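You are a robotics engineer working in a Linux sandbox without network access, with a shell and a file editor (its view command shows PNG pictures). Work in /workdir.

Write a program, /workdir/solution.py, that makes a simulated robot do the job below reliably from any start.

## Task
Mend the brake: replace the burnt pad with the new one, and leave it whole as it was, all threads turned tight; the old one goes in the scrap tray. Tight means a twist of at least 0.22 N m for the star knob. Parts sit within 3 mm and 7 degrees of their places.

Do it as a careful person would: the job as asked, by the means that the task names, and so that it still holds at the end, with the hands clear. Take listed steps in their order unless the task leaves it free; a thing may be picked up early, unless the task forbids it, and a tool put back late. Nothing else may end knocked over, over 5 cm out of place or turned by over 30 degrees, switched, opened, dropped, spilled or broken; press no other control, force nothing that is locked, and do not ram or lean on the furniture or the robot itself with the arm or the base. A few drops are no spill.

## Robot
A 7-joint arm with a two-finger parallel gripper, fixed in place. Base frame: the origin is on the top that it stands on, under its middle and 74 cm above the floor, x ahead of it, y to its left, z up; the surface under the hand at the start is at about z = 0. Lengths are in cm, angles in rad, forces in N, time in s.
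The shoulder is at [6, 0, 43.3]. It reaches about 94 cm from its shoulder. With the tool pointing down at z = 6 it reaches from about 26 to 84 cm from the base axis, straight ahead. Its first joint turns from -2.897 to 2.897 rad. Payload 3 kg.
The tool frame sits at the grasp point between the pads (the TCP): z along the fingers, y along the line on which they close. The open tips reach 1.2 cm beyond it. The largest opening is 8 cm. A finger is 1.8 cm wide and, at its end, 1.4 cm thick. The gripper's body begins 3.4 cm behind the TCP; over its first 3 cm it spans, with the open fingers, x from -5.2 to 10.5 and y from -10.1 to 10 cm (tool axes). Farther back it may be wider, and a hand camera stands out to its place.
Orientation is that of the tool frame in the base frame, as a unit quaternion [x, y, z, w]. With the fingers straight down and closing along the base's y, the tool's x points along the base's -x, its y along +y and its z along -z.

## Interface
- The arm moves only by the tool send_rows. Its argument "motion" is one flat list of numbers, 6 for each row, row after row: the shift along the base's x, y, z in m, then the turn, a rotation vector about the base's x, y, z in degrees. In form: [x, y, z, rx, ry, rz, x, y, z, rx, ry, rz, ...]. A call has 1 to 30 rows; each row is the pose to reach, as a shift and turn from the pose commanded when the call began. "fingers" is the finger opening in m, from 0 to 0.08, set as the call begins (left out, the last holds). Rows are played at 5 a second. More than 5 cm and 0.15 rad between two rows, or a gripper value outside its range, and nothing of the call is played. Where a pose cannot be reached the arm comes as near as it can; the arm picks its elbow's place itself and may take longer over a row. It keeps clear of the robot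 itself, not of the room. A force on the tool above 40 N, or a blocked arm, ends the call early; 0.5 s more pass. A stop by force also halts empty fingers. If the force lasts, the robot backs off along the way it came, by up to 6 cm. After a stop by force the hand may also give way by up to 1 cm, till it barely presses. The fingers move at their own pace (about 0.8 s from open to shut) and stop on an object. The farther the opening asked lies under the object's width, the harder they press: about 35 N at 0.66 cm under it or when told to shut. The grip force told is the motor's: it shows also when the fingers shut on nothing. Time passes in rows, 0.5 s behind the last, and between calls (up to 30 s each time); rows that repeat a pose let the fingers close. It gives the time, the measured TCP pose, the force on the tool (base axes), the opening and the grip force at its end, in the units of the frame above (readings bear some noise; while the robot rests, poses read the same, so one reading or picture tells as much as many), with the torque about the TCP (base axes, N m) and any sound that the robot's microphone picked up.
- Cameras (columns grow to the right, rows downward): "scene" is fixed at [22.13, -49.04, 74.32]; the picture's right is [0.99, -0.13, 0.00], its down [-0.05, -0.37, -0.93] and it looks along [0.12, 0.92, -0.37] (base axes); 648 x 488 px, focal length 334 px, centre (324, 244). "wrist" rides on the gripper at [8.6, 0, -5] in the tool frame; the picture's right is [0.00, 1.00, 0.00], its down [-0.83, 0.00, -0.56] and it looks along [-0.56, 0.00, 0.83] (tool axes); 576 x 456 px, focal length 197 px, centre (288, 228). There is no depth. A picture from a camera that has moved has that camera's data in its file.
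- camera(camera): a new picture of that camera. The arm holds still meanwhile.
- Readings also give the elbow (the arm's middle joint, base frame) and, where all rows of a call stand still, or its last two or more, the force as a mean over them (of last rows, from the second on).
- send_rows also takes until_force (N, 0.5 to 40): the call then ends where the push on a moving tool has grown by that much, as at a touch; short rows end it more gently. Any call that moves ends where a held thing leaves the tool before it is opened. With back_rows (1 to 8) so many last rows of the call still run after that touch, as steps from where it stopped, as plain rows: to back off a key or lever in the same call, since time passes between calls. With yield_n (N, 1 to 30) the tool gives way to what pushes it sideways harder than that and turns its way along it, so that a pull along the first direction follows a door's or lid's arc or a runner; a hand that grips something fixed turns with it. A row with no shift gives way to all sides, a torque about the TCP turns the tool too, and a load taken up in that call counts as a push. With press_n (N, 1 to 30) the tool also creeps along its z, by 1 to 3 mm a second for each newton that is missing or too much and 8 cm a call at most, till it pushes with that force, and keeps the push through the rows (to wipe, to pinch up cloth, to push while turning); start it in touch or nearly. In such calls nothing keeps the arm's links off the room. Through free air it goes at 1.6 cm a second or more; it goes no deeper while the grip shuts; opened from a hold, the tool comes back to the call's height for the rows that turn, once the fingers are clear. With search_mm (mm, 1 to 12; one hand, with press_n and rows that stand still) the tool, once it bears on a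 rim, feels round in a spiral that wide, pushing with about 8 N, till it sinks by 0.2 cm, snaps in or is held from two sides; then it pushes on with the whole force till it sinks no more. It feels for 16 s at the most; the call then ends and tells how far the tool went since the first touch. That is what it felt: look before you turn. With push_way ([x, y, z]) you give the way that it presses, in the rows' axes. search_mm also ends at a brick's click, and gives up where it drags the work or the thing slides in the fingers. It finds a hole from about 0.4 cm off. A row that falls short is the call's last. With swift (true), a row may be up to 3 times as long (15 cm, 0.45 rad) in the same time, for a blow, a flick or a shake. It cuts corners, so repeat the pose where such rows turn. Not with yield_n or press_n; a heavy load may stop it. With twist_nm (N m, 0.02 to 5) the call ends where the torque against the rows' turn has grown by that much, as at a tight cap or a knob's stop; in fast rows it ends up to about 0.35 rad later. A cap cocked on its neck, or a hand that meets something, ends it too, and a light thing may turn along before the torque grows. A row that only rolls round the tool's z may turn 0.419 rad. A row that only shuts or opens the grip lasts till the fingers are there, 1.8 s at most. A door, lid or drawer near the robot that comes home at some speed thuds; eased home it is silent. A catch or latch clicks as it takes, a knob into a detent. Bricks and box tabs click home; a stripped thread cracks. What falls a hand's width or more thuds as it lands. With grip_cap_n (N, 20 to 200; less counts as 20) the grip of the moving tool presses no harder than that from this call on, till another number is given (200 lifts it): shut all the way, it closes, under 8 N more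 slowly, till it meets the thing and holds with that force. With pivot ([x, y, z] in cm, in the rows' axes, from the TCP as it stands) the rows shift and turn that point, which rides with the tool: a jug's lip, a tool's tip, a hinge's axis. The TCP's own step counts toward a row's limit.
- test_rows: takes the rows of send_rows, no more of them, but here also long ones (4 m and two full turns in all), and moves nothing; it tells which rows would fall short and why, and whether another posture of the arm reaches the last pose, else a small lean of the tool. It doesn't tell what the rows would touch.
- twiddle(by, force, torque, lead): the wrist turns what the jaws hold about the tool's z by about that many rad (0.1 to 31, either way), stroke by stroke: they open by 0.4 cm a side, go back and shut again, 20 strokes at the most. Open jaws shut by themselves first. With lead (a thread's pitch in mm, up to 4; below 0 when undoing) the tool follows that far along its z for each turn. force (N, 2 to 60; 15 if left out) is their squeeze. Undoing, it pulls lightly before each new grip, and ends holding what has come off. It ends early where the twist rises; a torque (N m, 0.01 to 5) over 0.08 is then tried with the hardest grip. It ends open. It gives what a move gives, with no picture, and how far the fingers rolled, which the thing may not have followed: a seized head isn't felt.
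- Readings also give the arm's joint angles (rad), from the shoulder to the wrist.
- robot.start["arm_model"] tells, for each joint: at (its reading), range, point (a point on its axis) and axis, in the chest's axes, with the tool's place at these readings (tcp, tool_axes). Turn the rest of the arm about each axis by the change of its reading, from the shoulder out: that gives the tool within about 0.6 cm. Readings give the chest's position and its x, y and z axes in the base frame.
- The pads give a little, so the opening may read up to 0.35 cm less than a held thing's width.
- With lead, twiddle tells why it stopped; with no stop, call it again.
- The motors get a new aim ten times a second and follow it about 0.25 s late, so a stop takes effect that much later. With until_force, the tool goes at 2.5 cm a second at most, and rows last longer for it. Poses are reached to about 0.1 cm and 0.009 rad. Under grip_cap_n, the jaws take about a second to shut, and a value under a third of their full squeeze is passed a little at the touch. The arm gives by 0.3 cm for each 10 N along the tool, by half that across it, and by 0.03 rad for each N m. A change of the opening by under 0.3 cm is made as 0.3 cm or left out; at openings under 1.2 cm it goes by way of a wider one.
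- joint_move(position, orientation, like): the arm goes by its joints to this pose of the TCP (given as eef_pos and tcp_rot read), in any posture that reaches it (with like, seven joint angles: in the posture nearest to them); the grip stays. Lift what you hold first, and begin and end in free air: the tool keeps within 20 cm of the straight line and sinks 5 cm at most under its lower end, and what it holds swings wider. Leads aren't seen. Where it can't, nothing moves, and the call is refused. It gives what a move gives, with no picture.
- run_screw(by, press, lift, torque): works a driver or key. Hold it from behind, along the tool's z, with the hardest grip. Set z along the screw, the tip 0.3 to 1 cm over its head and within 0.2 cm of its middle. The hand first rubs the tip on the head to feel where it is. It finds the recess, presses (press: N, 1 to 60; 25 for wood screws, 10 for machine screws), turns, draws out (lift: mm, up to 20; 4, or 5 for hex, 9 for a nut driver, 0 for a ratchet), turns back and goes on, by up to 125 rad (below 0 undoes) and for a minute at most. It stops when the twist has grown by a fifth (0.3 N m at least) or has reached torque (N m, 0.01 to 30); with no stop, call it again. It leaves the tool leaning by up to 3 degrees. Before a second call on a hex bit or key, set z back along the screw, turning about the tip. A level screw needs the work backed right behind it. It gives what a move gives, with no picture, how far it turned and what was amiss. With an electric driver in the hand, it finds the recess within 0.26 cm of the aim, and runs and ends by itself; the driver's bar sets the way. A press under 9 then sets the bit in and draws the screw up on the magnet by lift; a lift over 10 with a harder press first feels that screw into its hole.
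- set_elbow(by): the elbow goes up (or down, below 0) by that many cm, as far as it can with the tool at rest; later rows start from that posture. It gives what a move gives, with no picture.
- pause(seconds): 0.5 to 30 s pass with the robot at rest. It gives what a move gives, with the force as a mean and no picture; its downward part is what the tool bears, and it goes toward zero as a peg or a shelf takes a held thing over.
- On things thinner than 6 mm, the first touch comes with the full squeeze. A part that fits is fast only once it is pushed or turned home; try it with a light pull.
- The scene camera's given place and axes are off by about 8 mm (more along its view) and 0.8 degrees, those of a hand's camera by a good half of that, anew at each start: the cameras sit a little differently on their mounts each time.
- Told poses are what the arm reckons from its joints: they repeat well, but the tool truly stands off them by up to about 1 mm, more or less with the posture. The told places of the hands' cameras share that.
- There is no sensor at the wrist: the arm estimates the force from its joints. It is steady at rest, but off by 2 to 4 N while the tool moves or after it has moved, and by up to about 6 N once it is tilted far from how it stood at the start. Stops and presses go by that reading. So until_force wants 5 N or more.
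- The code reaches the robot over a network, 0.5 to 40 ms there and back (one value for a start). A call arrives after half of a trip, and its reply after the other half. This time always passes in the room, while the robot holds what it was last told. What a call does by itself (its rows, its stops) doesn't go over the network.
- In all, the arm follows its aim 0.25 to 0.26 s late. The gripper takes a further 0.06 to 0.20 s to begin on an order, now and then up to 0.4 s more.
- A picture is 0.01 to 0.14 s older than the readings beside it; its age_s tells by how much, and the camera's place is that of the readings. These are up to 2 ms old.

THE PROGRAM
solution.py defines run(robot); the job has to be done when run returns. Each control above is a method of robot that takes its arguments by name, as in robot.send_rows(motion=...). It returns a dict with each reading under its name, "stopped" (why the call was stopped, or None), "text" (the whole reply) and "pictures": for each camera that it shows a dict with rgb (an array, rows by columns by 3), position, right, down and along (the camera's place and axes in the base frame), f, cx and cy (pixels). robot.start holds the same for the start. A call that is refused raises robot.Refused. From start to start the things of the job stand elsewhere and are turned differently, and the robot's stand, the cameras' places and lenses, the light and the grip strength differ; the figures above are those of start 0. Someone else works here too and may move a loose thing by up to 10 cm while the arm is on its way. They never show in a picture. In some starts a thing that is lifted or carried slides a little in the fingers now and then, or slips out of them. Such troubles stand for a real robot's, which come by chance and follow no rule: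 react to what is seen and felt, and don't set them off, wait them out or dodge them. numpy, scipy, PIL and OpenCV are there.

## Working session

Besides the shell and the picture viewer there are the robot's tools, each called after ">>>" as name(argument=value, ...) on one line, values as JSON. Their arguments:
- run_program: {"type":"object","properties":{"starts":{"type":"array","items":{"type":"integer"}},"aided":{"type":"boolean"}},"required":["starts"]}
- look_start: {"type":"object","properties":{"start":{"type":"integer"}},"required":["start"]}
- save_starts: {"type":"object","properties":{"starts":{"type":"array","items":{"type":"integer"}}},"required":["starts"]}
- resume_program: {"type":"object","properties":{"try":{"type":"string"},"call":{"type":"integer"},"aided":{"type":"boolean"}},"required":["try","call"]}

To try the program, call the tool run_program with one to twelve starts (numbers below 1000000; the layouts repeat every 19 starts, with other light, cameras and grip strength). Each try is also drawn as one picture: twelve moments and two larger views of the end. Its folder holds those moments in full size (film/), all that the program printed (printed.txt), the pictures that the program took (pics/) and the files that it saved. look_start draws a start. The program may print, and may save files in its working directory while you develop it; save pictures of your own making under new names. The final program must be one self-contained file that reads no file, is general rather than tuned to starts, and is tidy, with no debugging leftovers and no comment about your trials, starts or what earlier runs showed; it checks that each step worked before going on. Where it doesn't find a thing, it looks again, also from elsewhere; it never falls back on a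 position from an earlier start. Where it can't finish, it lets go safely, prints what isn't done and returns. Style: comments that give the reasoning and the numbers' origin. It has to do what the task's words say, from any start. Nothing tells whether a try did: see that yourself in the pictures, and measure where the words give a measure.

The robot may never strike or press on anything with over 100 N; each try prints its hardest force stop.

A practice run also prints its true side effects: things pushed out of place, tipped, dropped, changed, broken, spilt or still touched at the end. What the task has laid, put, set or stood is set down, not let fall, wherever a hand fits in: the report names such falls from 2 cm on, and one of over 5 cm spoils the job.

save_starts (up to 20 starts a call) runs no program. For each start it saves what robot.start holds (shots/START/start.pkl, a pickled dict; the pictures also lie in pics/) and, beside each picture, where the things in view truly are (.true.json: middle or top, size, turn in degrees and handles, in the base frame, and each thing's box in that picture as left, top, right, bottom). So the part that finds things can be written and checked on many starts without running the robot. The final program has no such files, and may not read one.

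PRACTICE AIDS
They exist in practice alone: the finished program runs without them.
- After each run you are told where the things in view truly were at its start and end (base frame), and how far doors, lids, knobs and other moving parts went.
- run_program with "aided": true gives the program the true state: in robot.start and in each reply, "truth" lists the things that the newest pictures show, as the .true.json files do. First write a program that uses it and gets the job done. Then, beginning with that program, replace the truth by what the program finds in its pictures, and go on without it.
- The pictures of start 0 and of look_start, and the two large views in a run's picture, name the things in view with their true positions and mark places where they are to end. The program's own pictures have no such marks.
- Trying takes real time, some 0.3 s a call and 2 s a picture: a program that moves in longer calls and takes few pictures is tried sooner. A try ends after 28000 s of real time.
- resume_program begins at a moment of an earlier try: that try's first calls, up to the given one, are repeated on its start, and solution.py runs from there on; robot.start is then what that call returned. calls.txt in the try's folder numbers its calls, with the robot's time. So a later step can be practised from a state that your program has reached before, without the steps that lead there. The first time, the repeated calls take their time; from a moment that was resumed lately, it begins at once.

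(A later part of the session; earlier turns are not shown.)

```bash
cd /workdir; ls runs/020_start7; head -70 runs/020_start7/log.txt | cut -c1-230
```

```text
calls.txt
film
film.png
log.txt
pics
printed.txt
solution.py
survey
   #3 pic
   choose [48.62 19.75 40.4 ] tw-84 yaw-59 p30 cost 0.00 (best 0.00)
   #6 pic
   choose [46.52 24.3  32.03] tw-0 yaw31 p0 cost 0.00 (best 0.00)
   #10 pic
   choose [43.47 28.19 40.4 ] tw84 yaw121 p30 cost 0.00 (best 0.00)
   #14 pic
   choose [45.5  23.78 32.03] tw165 yaw-164 p0 cost 0.04 (best 0.04)
   #18 pic
   choose [45.97 26.52 32.42] tw57 yaw91 p45 cost 0.00 (best 0.00)
   #22 pic
   survey [ 0.28  0.12 -0.24 -0.27  0.14  0.14] plate [46.22 24.35  0.  ] y45.1 t0.0 tray [30.41  1.81  0.  ] y45.1 t0.0 ['[49.37 45.4   0.  ] y-20.0 t0.0']
unscrew
   #23 send_rows t38 [45.92, 26.54, 32.43] F [1.0, -0.9, 1.1] w 6.8 0.0   
   choose [48.23 32.69 19.43] tw38 yaw76 p0 cost 0.00 (best 0.00)
   #26 pic
   refit_plate [46.26 24.32  0.  ] y44.9 t0.0 s0.84
   choose [46.18 24.34 17.43] tw45 yaw76 p0 cost 0.14 (best 0.14)
   #29 pic
   #31 send_rows t49 [46.29, 24.38, 13.26] F [0.7, -2.2, 1.9] w 6.8 0.0   
   #32 twiddle t117 [46.3, 24.31, 13.68] F [-0.5, -0.9, 0.7] w 7.14 0.0 -15.359  
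   #33 twiddle t182 [46.28, 24.33, 13.99] F [0.6, -1.3, -0.2] w 7.14 0.1 -12.566  
   #34 twiddle t246 [46.26, 24.35, 14.33] F [0.1, -1.8, 1.6] w 7.11 0.1 -12.566  
   #35 twiddle t269 [46.27, 24.34, 14.46] F [1.4, -1.5, -0.4] w 4.71 30.3 -1.065 the force on the tool passed its limit at 40 N (the readings are from  
   #36 twiddle t317 [46.35, 24.29, 15.18] F [0.7, -1.7, -0.9] w 4.71 31.8 -4.887 it has come off its thread and is still held 
   #37 send_rows t319 [46.35, 24.29, 15.18] F [0.9, -1.8, -0.9] w 4.71 31.8   [-0.49  0.63  0.9   2.39 -1.02  0.57 -3.44]
   #39 pic
park
   #40 test row 5, 6, 7, 8, 9, 10, 11, 12, 13, 14 (row 5: joint 7 at its end (1 is at the shoulder); short by 0.1 cm and 0.07 rad; another posture of the arm reac
   #41 test row 5, 6, 7, 8, 9, 10, 11, 12, 13, 14 (row 5: joint 7 at its end (1 is at the shoulder); short by 0.1 cm and 0.052 rad; another posture of the arm rea
   #42 test row 5, 6, 7, 8, 9, 10, 11, 12, 13, 14 (row 5: joint 7 at its end (1 is at the shoulder); short by 0.1 cm and 0.07 rad; another posture of the arm reac
   #43 test row 13, 14, 15, 16, 17, 18, 19, 20, 21, 22, 23, 24, 25, 26, 27, 28, 29, 30 (row 13: joint 2, 7 at its end (1 is at the shoulder); short by 2.1 cm and 
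   #44 test row 13, 14, 15, 16, 17, 18, 19, 20, 21, 22, 23, 24, 25, 26, 27, 28, 29, 30 (row 13: joint 2, 7 at its end (1 is at the shoulder); short by 2.6 cm and 
   #45 test row 5, 6, 7, 8, 9, 10, 11, 12, 13, 14 (row 5: joint 7 at its end (1 is at the shoulder); short by 0.2 cm and 0.07 rad; another posture of the arm reac
   #46 test row 5, 6, 7, 8, 9, 10, 11, 12, 13, 14 (row 5: joint 7 at its end (1 is at the shoulder); short by 0.2 cm and 0.07 rad; another posture of the arm reac
   choose [38.6  36.06  1.99] tw-109 yaw-61 p0 cost 1.11 (best 0.72)
   #49 pic
   refit_hold star knob [38.65 36.03  6.95] y-79.3 t2.0 in-tool [-0.01  0.06  2.28] lp -1.8 s0.94 TRUE [38.5, 36.1, 6.9] y-139.0 t0
   #50 send_rows t330 [38.57, 36.07, 2.8] F [-0.1, -1.0, 0.7] w 4.71 31.9   
   #51 send_rows t332 [38.58, 36.09, 2.28] F [-0.7, -1.1, 1.1] w 4.71 32.1  stopped in row 8: the force on the tool changed by as much as was aske 
   lower -0.03
   #52 send_rows t333 [38.58, 36.09, 2.28] F [-0.8, -0.8, 0.8] w 6.19 0.0   
   #54 pic
   confirm star knob [38.69 36.1   1.25] y-78.7 t0.0 s0.97 TRUE [38.6, 36.2, 1.3] y-139.0 t0
slide_off spring
   #55 test row 8, 9, 10, 11, 12, 13, 14, 15, 16, 17, 18, 19, 20, 21, 22, 23, 24, 25, 26, 27, 28, 29, 30 (row 8: joint 7 at its end (1 is at the shoulder); short 
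   #56 test row 8, 9, 10, 11, 12, 13, 14, 15, 16, 17, 18, 19, 20, 21, 22, 23, 24, 25, 26, 27, 28, 29, 30 (row 8: joint 7 at its end (1 is at the shoulder); short 
   #57 test row 8, 9, 10, 11, 12, 13, 14, 15, 16, 17, 18, 19, 20, 21, 22, 23, 24, 25, 26, 27, 28, 29, 30 (row 8: joint 7 at its end (1 is at the shoulder); short 
   #58 test row 7, 8, 9, 10, 11, 12, 13, 14, 15, 16, 17, 18, 19, 20, 21, 22, 23, 24, 25, 26, 27 (row 7: joint 7 at its end (1 is at the shoulder); short by 0.3 cm
   #59 test row 7, 8, 9, 10, 11, 12, 13, 14, 15, 16, 17, 18, 19, 20, 21, 22, 23, 24 (row 7: joint 7 at its end (1 is at the shoulder); short by 0.4 cm and 0.122 r
   #60 test row 9, 10, 11, 12, 13, 14, 15, 16, 17, 18, 19, 20, 21, 22, 23, 24, 25, 26, 27, 28, 29, 30 (row 9: joint 7 at its end (1 is at the shoulder); short by 
   #61 test row 7, 8, 9, 10, 11, 12, 13, 14, 15, 16, 17, 18, 19, 20, 21, 22, 23 (row 7: joint 7 at its end (1 is at the shoulder); short by 0.4 cm and 0.105 rad; 
   #62 test row 11, 12, 13, 14, 15, 16, 17, 18, 19, 20, 21, 22, 23, 24, 25, 26, 27, 28, 29, 30 (row 11: joint 2, 7 at its end (1 is at the shoulder); short by 0.6
   #63 test row 7, 8, 9, 10, 11, 12, 13, 14, 15, 16, 17, 18, 19, 20, 21, 22 (row 7: joint 7 at its end (1 is at the shoulder); short by 0.4 cm and 0.157 rad; anot
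   #64 test row 21, 22, 23, 24, 25, 26, 27, 28, 29, 30 (row 21: joint 2, 7 at its end (1 is at the shoulder); short by 0.7 cm and 0.017 rad; another posture of th
   choose [46.19 24.04 10.27] tw-135 yaw-104 p48 cost 3.65 (best 0.00)
   #66 send_rows t338 [38.61, 36.1, 7.27] F [1.1, -1.7, -0.1] w 8.02 0.1   
   #68 pic
   refit_plate [46.34 24.28  0.  ] y45.3 t0.0 s0.98
   #69 send_rows t344 [46.18, 24.04, 16.03] F [-0.5, -1.9, 2.1] w 4.6 0.0   
   #71 send_rows t348 [46.27, 24.0, 10.33] F [-1.5, -1.3, 2.3] w 4.6 0.0   
   #72 send_rows t350 [46.25, 23.99, 10.33] F [-3.0, -1.9, 2.4] w 2.24 32.2   [-0.97  1.38  0.85  2.26 -2.15  0.07 -2.9 ]
park
   #74 test row 12, 13, 14, 15, 16, 17, 18, 19, 20, 21, 22, 23, 24, 25, 26, 27, 28, 29, 30 (row 12: joint 5, 6 at its end (1 is at the shoulder); short by 2.8 cm 
   #75 test row 12, 13, 14, 15, 16, 17, 18, 19, 20, 21, 22, 23, 24, 25, 26, 27, 28, 29, 30 (row 12: joint 5, 6 at its end (1 is at the shoulder); short by 1.1 cm 
   #76 test row 13, 14, 15, 16, 17, 18, 19, 20, 21, 22, 23, 24, 25, 26, 27, 28, 29, 30 (row 13: joint 5, 6 at its end (1 is at the shoulder); short by 2.9 cm and 
   #77 test row 12, 13, 14, 15, 16, 17, 18, 19, 20, 21, 22, 23, 24, 25, 26, 27, 28, 29, 30 (row 12: joint 5, 6 at its end (1 is at the shoulder); short by 2.9 cm 
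   #78 test row 12, 13, 14, 15, 16, 17, 18, 19, 20, 21, 22, 23, 24, 25, 26, 27, 28, 29, 30 (row 12: joint 5, 6 at its end (1 is at the shoulder); short by 0.9 cm 
   #79 test row 12, 13, 14, 15, 16, 17, 18, 19, 20, 21, 22, 23, 24, 25, 26, 27, 28, 29, 30 (row 12: joint 5, 6 at its end (1 is at the shoulder); short by 0.8 cm 
```

```bash
cd /workdir; ls; ls dev dev/src runs; wc -l dev/src/*.py; cat dev/build.sh; cat dev/wrap.py
```

```text
dev
ov.py
pics
runs
shots
solution.py
start0
dev:
build.sh
cam.py
col.py
d7.npy
e1.py
e10.py
e11.py
e2.py
e3.py
e4.py
e5.py
e6.py
e7.py
e8.py
e9.py
kin.py
lib0.py
mont.py
ortho.py
src
t.py
t1.py
t2.py
t3.py
t4.py
t5.py
wrap.py

dev/src:
1_shapes.py
2_vision.py
3_arm.py
4_bench.py
5_job.py

runs:
002_start1
003_start7
004_start7
005_start7
006_start7
008_start7
009_start7
010_start7
011_start7
012_start7
013_start7
014_start7
015_start7
016_start7
017_start7
018_start0
018_start1
018_start10
018_start11
018_start12
018_start2
018_start3
018_start4
018_start5
018_start6
018_start8
018_start9
019_start13
019_start14
019_start15
019_start16
019_start17
019_start18
019_start7
020_start7
  134 dev/src/1_shapes.py
  317 dev/src/2_vision.py
  146 dev/src/3_arm.py
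  133 dev/src/4_bench.py
  671 dev/src/5_job.py
 1401 total
#!/bin/bash
cd /workdir; cat dev/src/*.py > solution.py
[ "$1" = clean ] || cat dev/wrap.py >> solution.py
python3 -c "import ast;ast.parse(open('solution.py').read())" && wc -l solution.py

# ---- development logging ----
import time as _time
_LOG=open('log.txt','w')
def _log(*a): print(*a,file=_LOG,flush=True)
np.set_printoptions(precision=2,suppress=True,linewidth=200)
_N=[0]; _TR={}
def _f(p,sh=None): return '%s y%.1f t%.1f'%(apply(p,sh.middle) if sh else p[:3,3],yaw_of(p)/DEG,tilt_of(p)/DEG)
def _st(s): return '%s tw%.0f yaw%.0f p%.0f'%(s[:3],twist(s)/DEG,wrap(s[3])/DEG,s[4]/DEG)
_NAMES={'star knob':'star knob','spring':'yellow spring','thrust ring':'brass thrust ring','hub':'brake hub','burnt pad':'burnt pad','new pad':'new pad','scrap tray':'scrap tray','brake':'-'}
class _R:
    def __init__(s,r): s._r=r; s.start=r.start; s.Refused=r.Refused
    def __getattr__(s,n):
        def f(**k):
            _N[0]+=1
            r=getattr(s._r,n)(**k)
            if n=='camera':
                _TR.clear()
                for t in r.get('truth',[]):
                    if 'centre' in t:_TR[t['name']]=t
                _log('   #%d pic'%_N[0])
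            elif n=='test_rows':
                if 'would fall short' in r:_log('   #%d test'%_N[0],r['would fall short'][:150])
            elif n!='send_rows' or r['stopped'] or 'until_force' in k or 'fingers' in k:
                _log('   #%d %s t%.0f'%(_N[0],n,r['time']),r['eef_pos'],'F',r['contact_force'],'w',r['gripper_width'],r['gripper_force'],r.get('fingers rolled',''),(r['stopped'] or '')[:70], np.array(r['joint angles']) if 'fingers' in k and not k['fingers'] else '')
            return r
        return f
def _trace(cls,name,show=None):
    g=getattr(cls,name)
    def f(self,*a,**k):
        if not show:_log(name,*[x.name for x in a if isinstance(x,Shape)])
        r=g(self,*a,**k)
        if show:_log('  ',name,show(self,r,*a,**k))
        return r
    setattr(cls,name,f)
for _n in 'survey search inspect pick park unscrew slide_off thread tighten scrap recover'.split(): _trace(Job,_n)
def _tt(sh):
    t=_TR.get(_NAMES[sh.name]); return ' TRUE %s y%s t%s'%(t['centre'],t['yaw'],t['tilt']) if t else ''
_trace(Job,'refit_hold',lambda s,r,v:'%s %s in-tool %s lp %.1f'%(s.hold.shape.name,_f(s.arm.pose@s.hold.pose,s.hold.shape),s.hold.pose[:3,3],s.hold.level_pitch/DEG)+' s%.2f'%_S[0]+_tt(s.hold.shape))
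_trace(Job,'refit_plate',lambda s,r,v:_f(s.bench.plate)+' s%.2f'%_S[0])
_trace(Job,'confirm',lambda s,r,sh,*a:sh.name+' '+_f(r,sh)+' s%.2f'%_S[0]+_tt(sh))
_trace(Job,'inspect',lambda s,r,sh,*a:(_f(s.bench.loose[sh],sh) if r else 'none')+_tt(sh))
_trace(Job,'lower',lambda s,r,*a:'%.2f'%r)
_trace(Job,'survey',lambda s,r:'%s plate %s tray %s %s'%(s.arm.mount_error*[1,1,1,57,57,57],_f(s.bench.plate),_f(s.bench.tray),[_f(p) for p in s.bench.loose.values()]))
_C=[None]; _S=[0]
_rank=Job.rank
def _rk(self,*a,**k): _C[0]=_rank(self,*a,**k); return _C[0]
Job.rank=_rk
_trace(Job,'choose',lambda s,r,o,*a,**k:'%s cost %.2f (best %.2f)'%(_st(np.array(o[r][-1])),_C[0][r],_C[0].min()))
_fit=fit
def fit(*a,**k):
    r=_fit(*a,**k); _S[0]=r[1]; return r
_ti=Trouble.__init__
def _tinit(self,*a): _ti(self,*a); _log('TROUBLE',*a,'(last support %.2f)'%_S[0])
Trouble.__init__=_tinit
_run=run
def run(robot):
    t=_time.process_time(); _run(_R(robot)); _log('END cpu %.0f'%(_time.process_time()-t))
```

```bash
cd /workdir; cat dev/src/1_shapes.py dev/src/2_vision.py
```

```text
"""Mend the reel brake: swap the burnt pad for the new one and build the stack up again.

From the top the spindle carries the star knob, the spring, the thrust ring, the hub and the
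pad. The first four are taken off and stood on the bench, the burnt pad goes to the scrap tray,
the new pad goes on, and the four return in reverse order; the knob is screwed down to a torque.

Everything is found with the wrist camera, by fitting the outlines of known shapes. Every loose
thing is looked at just before it is taken, and again in the hand before it is put anywhere.

Lengths are in cm, angles in rad, forces in N. A pose is a 4 x 4 matrix in the base frame.
"""
from dataclasses import dataclass, field, replace

import cv2
import numpy as np
from scipy.optimize import least_squares
from scipy.spatial import cKDTree
from scipy.spatial.transform import Rotation

DEG = np.pi / 180
UP = np.array([0.0, 0.0, 1.0])


class Trouble(Exception):
    """A step did not work out; it may be tried again after a fresh look."""


# ---------------------------------------------------------------------------------------------
# Geometry
# ---------------------------------------------------------------------------------------------

def turn(vector):
    return Rotation.from_rotvec(vector).as_matrix()


def frame(position, rotation):
    pose = np.eye(4)
    pose[:3, :3], pose[:3, 3] = rotation, position
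    return pose


def upright(xy, z, yaw):
    return frame([xy[0], xy[1], z], turn(yaw * UP))


def apply(pose, points):
    return np.asarray(points) @ pose[:3, :3].T + pose[:3, 3]


def heading(yaw):
    return np.array([np.cos(yaw), np.sin(yaw), 0.0])


def wrap(angle, period=2 * np.pi):
    return (angle + period / 2) % period - period / 2


def yaw_of(pose):
    return np.arctan2(pose[1, 0], pose[0, 0])


def tilt_of(pose):
    return np.arccos(np.clip(pose[2, 2], -1, 1))


def gap(a, b):
    """Level distance between two points."""
    return float(np.hypot(a[0] - b[0], a[1] - b[1]))


# ---------------------------------------------------------------------------------------------
# The things. Their sizes were measured in close pictures and between the jaws.
# ---------------------------------------------------------------------------------------------

def circle(radius, count=48):
    angle = np.arange(count) * 2 * np.pi / count
    return radius * np.c_[np.cos(angle), np.sin(angle)]


def rectangle(length, width, corner, count=30):
    """Outline of a rectangle whose corners are cut off by `corner`."""
    sides = []
    for k, (out, along) in enumerate([(length, width), (width, length)] * 2):
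        side = np.c_[np.full(count, out / 2), np.linspace(-1, 1, count) * (along / 2 - corner)]
        sides.append(side @ turn(k * 90 * DEG * UP)[:2, :2].T)
    return np.vstack(sides)


def star():
    """The knob: six lobes of radius 2.4, two of them on its y axis, between V notches."""
    angle = np.arange(90) * 4 * DEG
    radius = np.minimum(2.4, 1.8 + 0.6 * abs(wrap(angle, 60 * DEG)) / (14 * DEG))
    return radius[:, None] * circle(1, 90)


@dataclass(eq=False)
class Shape:
    """A pile of flat slabs about the z axis, with the origin in the middle of the underside."""
    name: str
    colour: str
    slabs: list                 # (outline, lowest z, highest z)
    hole: np.ndarray = None     # outline of the hole that runs through all slabs
    period: float = 0.0         # the turn about z after which it looks the same; 0 if round
    rests: tuple = (0.0,)       # tilts of its axis at which it can lie on the bench
    seat: float = 0.0           # height of its underside in the finished brake
    width: float = 0.0          # its width between the jaws
    grip: float = 0.0           # height of the lowest finger corner over its underside

    def __post_init__(self):
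        self.points = np.vstack([np.c_[outline, np.full(len(outline), z)]
                                 for outline, low, high in self.slabs for z in (low, high)])
        self.height = self.points[:, 2].max()
        self.radius = np.hypot(*self.points[:, :2].T).max()
        self.middle = self.height / 2 * UP


SQUARE_HOLE = rectangle(1.9, 1.9, 0.1, 8)
KNOB = Shape("star knob", "red", [(circle(1.1, 24), 0, 1.0), (star(), 1.0, 2.5)], circle(0.55, 16),
             60 * DEG, (0, 90 * DEG, 180 * DEG), seat=11.4, width=4.8, grip=0.8)
SPRING = Shape("spring", "yellow", [(circle(1.17), 0, 3.2)], circle(0.75, 24),
               rests=(0, 90 * DEG), seat=8.2, width=2.4, grip=0.6)
RING = Shape("thrust ring", "yellow", [(circle(1.6), 0, 0.9)], circle(0.66, 24),
             seat=7.3, width=3.2, grip=0.12)
HUB = Shape("hub", "grey", [(circle(2.9), 0, 0.8), (circle(1.87), 0.8, 3.4)], circle(0.68, 24),
            rests=(0, 111 * DEG, 180 * DEG), seat=3.9, width=3.8, grip=1.1)
OLD_PAD = Shape("burnt pad", "black", [(circle(2.9), 0, 0.9)], SQUARE_HOLE, 90 * DEG,
                seat=3.0, width=5.8, grip=0.12)
NEW_PAD = replace(OLD_PAD, name="new pad", colour="tan")
PLATE = Shape("brake", "green", [(rectangle(14, 9, 0.4), 0, 1.0)], period=180 * DEG)
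TRAY = Shape("scrap tray", "red", [(rectangle(14, 11, 1.2), 0, 3.0)], period=180 * DEG)

TRAY_FLOOR, TRAY_WALL = 0.3, 0.6
BOSS_RADIUS, SPINDLE_RADIUS, SPINDLE_TOP = 2.45, 0.6, 12.7


# ---------------------------------------------------------------------------------------------
# Seeing
# ---------------------------------------------------------------------------------------------

def finger_blocks(opening):
    """The corners, in the tool frame, of each finger's tip and of its shank, which slants outward."""
    tip = [(0.0, 1.2), (1.5, 1.2), (1.6, -0.9), (0.0, -0.9)]
    shank = [(0.3, -0.8), (1.6, -0.2), (2.9, -2.4), (2.9, -3.6), (0.9, -3.6)]
    return [np.array([[x, side * (opening / 2 + y), z] for x in (-0.9, 0.9) for y, z in profile])
            for side in (-1, 1) for profile in (tip, shank)]


def disc(radius):
    return cv2.getStructuringElement(cv2.MORPH_ELLIPSE, (2 * radius + 1, 2 * radius + 1))


def sample(image, uv):
    """The image at fractional pixel positions; zero outside it."""
    flat = np.clip(np.nan_to_num(uv), -1e4, 1e4).reshape(len(uv), -1, 2).astype(np.float32)
    values = cv2.remap(image.astype(np.float32), flat, None, cv2.INTER_LINEAR)
    return values.reshape(uv.shape[:-1] + image.shape[2:])


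def camera_pose(picture):
    axes = np.column_stack([picture[key] for key in ("right", "down", "along")])
    return frame(picture["position"], Rotation.from_matrix(axes).as_matrix())


class View:
    """One wrist picture, sorted into colours, with the camera's place."""

    def __init__(self, picture, hand, opening, mount_error):
        self.rgb = np.asarray(picture["rgb"], np.float32)
        self.focal, self.centre = picture["f"], np.array([picture["cx"], picture["cy"]])
        self.told = camera_pose(picture)
        self.correct(mount_error)
        self.clear = self._beside_hand(hand, opening)
        self.colours = self._sort_colours()

    def correct(self, error):
        self.pose = self.told @ frame(error[:3], turn(error[3:]))
        self.eye = self.pose[:3, 3]

    def project(self, points):
        local = (np.asarray(points) - self.eye) @ self.pose[:3, :3]
        return local[..., :2] / np.maximum(local[..., 2:], 0.1) * self.focal + self.centre

    def ground(self, uv, z):
        """Where the rays through these pixels meet the level z."""
        flat = (np.asarray(uv, float) - self.centre) / self.focal
        rays = np.concatenate([flat, np.ones_like(flat[..., :1])], -1) @ self.pose[:3, :3].T
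        return self.eye + rays * (z - self.eye[2]) / np.minimum(rays[..., 2:], -0.01)

    def _beside_hand(self, hand, opening):
        covered = np.zeros(self.rgb.shape[:2], np.uint8)
        covered[int(self.project(apply(hand, [2.1, 0, -3.4]))[1]) - 4:] = 1     # the hand's body
        for block in finger_blocks(opening):
            cv2.fillConvexPoly(covered, cv2.convexHull(np.int32(self.project(apply(hand, block)))), 1)
        return cv2.dilate(covered, disc(3)) == 0

    def _sort_colours(self):
        """Masks by log colour ratios, which stay the same in the arm's deep shadow.

        The bench fills most of every picture, so its blue sets the white balance. The values
        (red, blue) are then: bench (-0.32, 0.22), plate (-0.16, -0.13), knob and tray (1.1, -0.1),
        new pad (0.3, -0.5), brass and spring (0.3, -1.3), hub and burnt pad (0, 0).
        """
        smooth = cv2.GaussianBlur(self.rgb, (0, 0), 0.6) + 2
        light = smooth.max(2)
        red, blue = (np.log(smooth[..., k] / smooth[..., 1]) for k in (0, 2))
        bench = (blue - red > 0.3) & (light > 50)
        if bench.mean() > 0.1:
            red -= np.clip(np.median(red[bench]) + 0.32, -0.1, 0.1)
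            blue -= np.clip(np.median(blue[bench]) - 0.22, -0.07, 0.07)
        self.warmth = red - blue
        lit = light > 14
        bench = (self.warmth < -0.27) & (blue > 0.05)
        green = (red < -0.05) & (red + blue < -0.14) & (blue <= 0.05)
        crimson = (red > 0.5) & (blue > -0.55 * red)
        golden = (red > 0.03) & ~crimson & lit      # highlights pale it, dark shadows look brown
        grey = ~bench & ~green & (self.warmth < 0.3)
        masks = {"blue": bench & lit, "green": green & lit, "red": crimson & lit,
                 "tan": golden & (blue < np.where(light > 60, -0.18, -0.45)),
                 "yellow": golden & (blue < np.where(light > 90, -0.3, -0.7)),
                 "grey": grey & (light > 22), "black": ~bench & ~green & (self.warmth < 0.5),
                 "lit": lit}
        return {name: mask & self.clear for name, mask in masks.items()}

    def silhouette(self, shape, pose):
        def prism(outline, low, high):
            return [np.int32(np.clip(self.project(apply(pose, np.c_[outline, np.full(len(outline), z)])),
                                     -4000, 4000) * 16) for z in (low, high)]

        mask = np.zeros(self.clear.shape, np.uint8)
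        for slab in shape.slabs:
            low, high = prism(*slab)
            for face in [low, high, *np.stack([low, high, np.roll(high, 1, 0), np.roll(low, 1, 0)], 1)]:
                cv2.fillPoly(mask, [face], 1, shift=4)
        if shape.hole is not None:
            ends = [cv2.fillPoly(np.zeros_like(mask), [end], 1, shift=4)
                    for end in prism(shape.hole, 0, shape.height)]
            mask &= 1 - (ends[0] & ends[1])
        return mask

    def shows(self, shape, pose):
        """The share of the shape's silhouette that has its colour; None where it is out of sight."""
        whole = cv2.erode(self.silhouette(shape, pose), disc(1)) > 0
        seen = whole & self.clear
        corners = self.project(apply(pose, shape.points))
        if sample(self.clear, corners).mean() < 0.5 or seen.sum() < max(20, 0.5 * whole.sum()):
            return None
        return self.colours[shape.colour][seen].mean()

    def _outline(self, shape, pose):
        """Points of the shape that lie on its silhouette, and their outward normals in the picture."""
        eye = apply(np.linalg.inv(pose), self.eye)
        walls = list(shape.slabs)
        if shape.hole is not None:
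            walls.append((shape.hole[::-1], 0, shape.height))
        points, tangents = [], []
        for outline, low, high in walls:
            along = np.roll(outline, -1, 0) - np.roll(outline, 1, 0)
            faces_eye = ((eye[:2] - outline) * along[:, ::-1]) @ [1, -1] > 0
            for z, cap_faces_eye in ((low, eye[2] < low), (high, eye[2] > high)):
                rim = faces_eye != cap_faces_eye
                points += [[x, y, z] for x, y in outline[rim]]
                tangents += [[x, y, 0] for x, y in along[rim]]
            for x, y in outline[faces_eye != np.roll(faces_eye, 1)]:
                heights = np.arange(low + 0.2, high - 0.1, 0.2)
                points += [[x, y, z] for z in heights]
                tangents += [UP] * len(heights)
        points, tangents = np.array(points), np.array(tangents)
        uv = self.project(apply(pose, points))
        normals = (self.project(apply(pose, points + 0.01 * tangents)) - uv)[:, ::-1] * [1, -1]
        normals /= np.linalg.norm(normals, axis=1, keepdims=True) + 1e-9
        mask = self.silhouette(shape, pose)
        side = sample(mask, uv - 2 * normals) - sample(mask, uv + 2 * normals)
        keep = (abs(side) > 0.6) & (sample(self.clear, uv) > 0.99)
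        return points[keep], (normals * np.sign(side)[:, None])[keep]

    def _edges(self, colour, uv, normals, reach):
        """Along each normal: how far off the colour ends, and whether it ends there at all."""
        steps = np.arange(-reach - 3, reach + 3.1, 0.5)
        lines = uv[:, None] + normals[:, None] * steps[:, None]
        total = np.cumsum(sample(self.colours[colour], lines), 1)
        drop = (2 * total[:, 6:-6] - total[:, :-12] - total[:, 12:]) / 6
        offsets = steps[6:-6] + 0.25
        best = np.argmax(drop - 0.2 * abs(offsets) / reach, 1)
        found = drop[np.arange(len(uv)), best] > 0.5
        # Blur moves a colour border toward its darker side; the steepest change marks the edge.
        fine = offsets[best, None] + np.arange(-2, 2.1, 0.5)
        profile = sample(self.rgb, uv[:, None] + normals[:, None] * fine[..., None])
        change = np.linalg.norm(profile[:, 2:] - profile[:, :-2], axis=2) ** 4 + 1e-6
        offset = (change * fine[:, 1:-1]).sum(1) / change.sum(1)
        return offset, found & (sample(self.clear, uv + normals * (offset[:, None] + 1.5)) > 0.99)

    def match(self, shape, pose, reach):
        """Pair the shape's outline with edges at most `reach` pixels away.

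        Returns which points found one, and a function that gives their misses for any pose.
        """
        points, normals = self._outline(shape, pose)
        if len(points) < 12:
            return np.zeros(12, bool), lambda trial: np.zeros(12)
        uv = self.project(apply(pose, points))
        offset, found = self._edges(shape.colour, uv, normals, reach)
        return found, lambda trial: ((self.project(apply(trial, points)) - uv) * normals).sum(1) - offset

    def blobs(self, shape):
        """Patches of the shape's colour that are about its size and lie on the bench or the plate."""
        mask = cv2.morphologyEx(np.uint8(self.colours[shape.colour]), cv2.MORPH_OPEN, disc(1))
        count, labels, stats, centres = cv2.connectedComponentsWithStats(
            cv2.morphologyEx(mask, cv2.MORPH_CLOSE, disc(2)))
        for k in range(1, count):
            ray = self.ground(centres[k], shape.height / 2) - self.eye
            depth = ray @ self.pose[:3, 2]
            area = stats[k, cv2.CC_STAT_AREA] * (depth / self.focal) ** 3 * self.focal / -ray[2]
            if stats[k, cv2.CC_STAT_AREA] < 25 or not 0.5 < area / shape.radius ** 2 < 14:
                continue
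            blob = np.uint8(labels == k)
            around = (cv2.dilate(blob, disc(8)) > cv2.dilate(blob, disc(3))) & self.colours["lit"]
            if around.any() and (self.colours["blue"] | self.colours["green"])[around].mean() > 0.4:
                yield blob, centres[k]

    def overlap(self, shape, pose, blob):
        mask = self.silhouette(shape, pose) & self.clear
        return (mask & blob).sum() / max(1, (mask | blob).sum())

    def spin(self, shape, pose):
        """The pose turned about its own axis so that the square hole or the lobes match best."""
        vote = np.where(self.colours[shape.colour], 1, -1) * self.clear
        turned = [pose @ upright((0, 0), 0, yaw)
                  for yaw in np.linspace(-shape.period / 2, shape.period / 2, 12, endpoint=False)]
        return max(turned, key=lambda trial: (self.silhouette(shape, trial) * vote).sum())

    def find(self, shape, floor=lambda point: 0.0):
        """Every place where the shape seems to rest, as (quality, pose), the best first."""
        finds = []
        for blob, centre in self.blobs(shape):
            for tilt in shape.rests:
                guesses = []
                for yaw in np.arange(0, 2 * np.pi if np.sin(tilt) > 0.01 else 0.1, 20 * DEG):
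                    rotation = turn(yaw * UP) @ turn([0, tilt, 0])
                    lift = floor(self.ground(centre, 1.0)) - (shape.points @ rotation[2]).min()
                    middle = rotation @ shape.points.mean(0)
                    guesses.append(frame(self.ground(centre, lift + middle[2]) - middle, rotation))
                pose = max(guesses, key=lambda guess: self.overlap(shape, guess, blob))
                pose, support = fit([self], shape, pose, RESTING)
                if shape.period:
                    pose, support = fit([self], shape, self.spin(shape, pose), RESTING, reaches=(4, 3, 2))
                finds.append((support * self.overlap(shape, pose, blob), pose))
        return sorted(finds, key=lambda find: -find[0])

    def scan(self, shape):
        """The best place for the plate or the tray, as (quality, pose).

        These are often partly hidden, and the leaflet shows drawings of the brake. So the test is
        a template: the thing's colour inside its outline, and bare bench all round it.
        """
        x, y = np.meshgrid(*[np.arange(-70, 70, 0.5) + self.eye[k] for k in (0, 1)])
        uv = self.project(np.dstack([x, y, np.full_like(x, shape.height)]))
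        own, bench = sample(self.colours[shape.colour], uv), sample(self.colours["blue"], uv)
        near = np.dstack(np.meshgrid(*[np.arange(-12, 12.1, 0.5)] * 2))
        best = (0.0, np.eye(4))
        for yaw in np.arange(0, np.pi, 10 * DEG):
            out = (abs(near @ turn(yaw * UP)[:2, :2]) - shape.points[:, :2].max(0)).max(2)
            inside, around = np.float32(out < 0), np.float32((out > 0.7) & (out < 2.5))
            match = cv2.filter2D(own, -1, inside / inside.sum()) * cv2.filter2D(bench, -1, around / around.sum())
            k = np.unravel_index(match.argmax(), match.shape)
            if match[k] > best[0]:
                best = (match[k], upright((x[k], y[k]), 0, yaw))
        pose, support = fit([self], shape, best[1], RESTING)
        return best[0] * support, pose

    def specks(self):
        """The middles of the small paint specks on the bench, in pixels."""
        usual = cv2.medianBlur(np.uint8(np.clip(self.warmth * 100 + 128, 0, 255)), 15)
        excess = cv2.GaussianBlur(self.warmth, (0, 0), 0.8) - (usual - 128.0) / 100
        bench = cv2.erode(cv2.medianBlur(np.uint8(self.colours["blue"]), 15), disc(7))
        count, labels, stats, _ = cv2.connectedComponentsWithStats(np.uint8(excess > 0.13) & bench)
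        rows, columns = np.indices(labels.shape)
        weight, u, v = (np.bincount(labels.ravel(), ((excess - 0.11) * factor).ravel(), count)[1:]
                        for factor in (1, columns, rows))
        size = stats[1:, cv2.CC_STAT_AREA]
        return (np.c_[u, v] / weight[:, None])[(size > 2) & (size < 120)]


# How far a guess may be off: shifts along and turns about the level axes ahead, left and up.
RESTING = np.array([2.0, 2.0, 0.0, 0.0, 0.0, 0.5])
LEANING = np.array([2.0, 2.0, 1.0, 0.3, 0.3, 0.5])
IN_HAND = np.array([0.4, 0.2, 0.3, 0.0, 0.08, 0.1])
ON_SPINDLE = np.array([0.1, 0.1, 0.5, 0.0, 0.0, 0.5])


def fit(views, shape, guess, freedom, yaw=0.0, reaches=(10, 5, 3, 2)):
    """Move the guessed pose till the shape's outline lies on the edges in all the views.

    Returns the pose and the share of the outline that found its edge. `yaw` is what "ahead" means
    for `freedom`; `reaches` are the search ranges of the rounds, in pixels.
    """
    axes, middle = turn(yaw * UP), apply(guess, shape.middle)
    if not shape.period and np.sin(tilt_of(guess)) < 0.2:
        freedom = freedom * [1, 1, 1, 1, 1, 0]

    def moved(change):
        shift, rotation = axes @ (change * freedom)[:3], turn(axes @ (change * freedom)[3:])
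        return frame(middle + shift - rotation @ middle, rotation) @ guess

    def misses(change):
        return np.concatenate([miss(moved(change)) for _, miss in matches])

    change = np.zeros(6)
    for reach in reaches:
        matches = [view.match(shape, moved(change), reach) for view in views]
        found = np.concatenate([found for found, _ in matches])
        slopes = np.column_stack([(misses(change + 0.01 * k) - misses(change)) / 0.01 for k in np.eye(6)])
        for _ in range(4):
            errors = misses(change)
            # Neighbouring points err alike, so each counts as if it were 2 pixels uncertain.
            weighted = slopes.T * found / (1 + (errors / (0.35 * reach)) ** 2) / 2 ** 2
            change = change - np.linalg.solve(weighted @ slopes + np.eye(6), weighted @ errors + change)
    return moved(change), float(np.mean(found & (abs(misses(change)) < 1.5)))


def calibrate(views):
    """How the camera sits off its told place: the error that makes all views agree on the specks.

    Returns the error (shift and turn in the camera's axes) and the number of specks that agree.
    """
    specks = [view.specks() for view in views]
    owner = np.concatenate([np.full(len(s), k) for k, s in enumerate(specks)])
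    expected = np.array([0.5] * 3 + [0.01] * 3)     # about 5 mm and half a degree, as specified

    def on_bench(error):
        for view in views:
            view.correct(error)
        return np.vstack([view.ground(s, 0.0) for view, s in zip(views, specks)])

    def misses(error):
        points = on_bench(error)
        return ((points[a] - points[b])[:, :2] / pixel[:, None]).ravel()

    error, agreeing = np.zeros(6), 0
    for radius in (2.0, 1.5, 1.0, 0.7, 0.5, 0.3, 0.3):
        points = on_bench(error)
        distance = np.linalg.norm(points - np.array([view.eye for view in views])[owner], axis=1)
        a, b = cKDTree(points).query_pairs(radius, output_type="ndarray").T
        useful = (owner[a] != owner[b]) & (np.maximum(distance[a], distance[b]) < 65)
        a, b = a[useful], b[useful]
        pixel = np.hypot(distance[a], distance[b]) / views[0].focal
        error = least_squares(lambda e: np.r_[misses(e), 0.3 * e / expected], error, x_scale=expected,
                              loss="cauchy", f_scale=1.5 * radius).x
        agreeing = int(np.sum(np.hypot(*misses(error).reshape(-1, 2).T) < 0.6))
    on_bench(error)
    return error, agreeing
```

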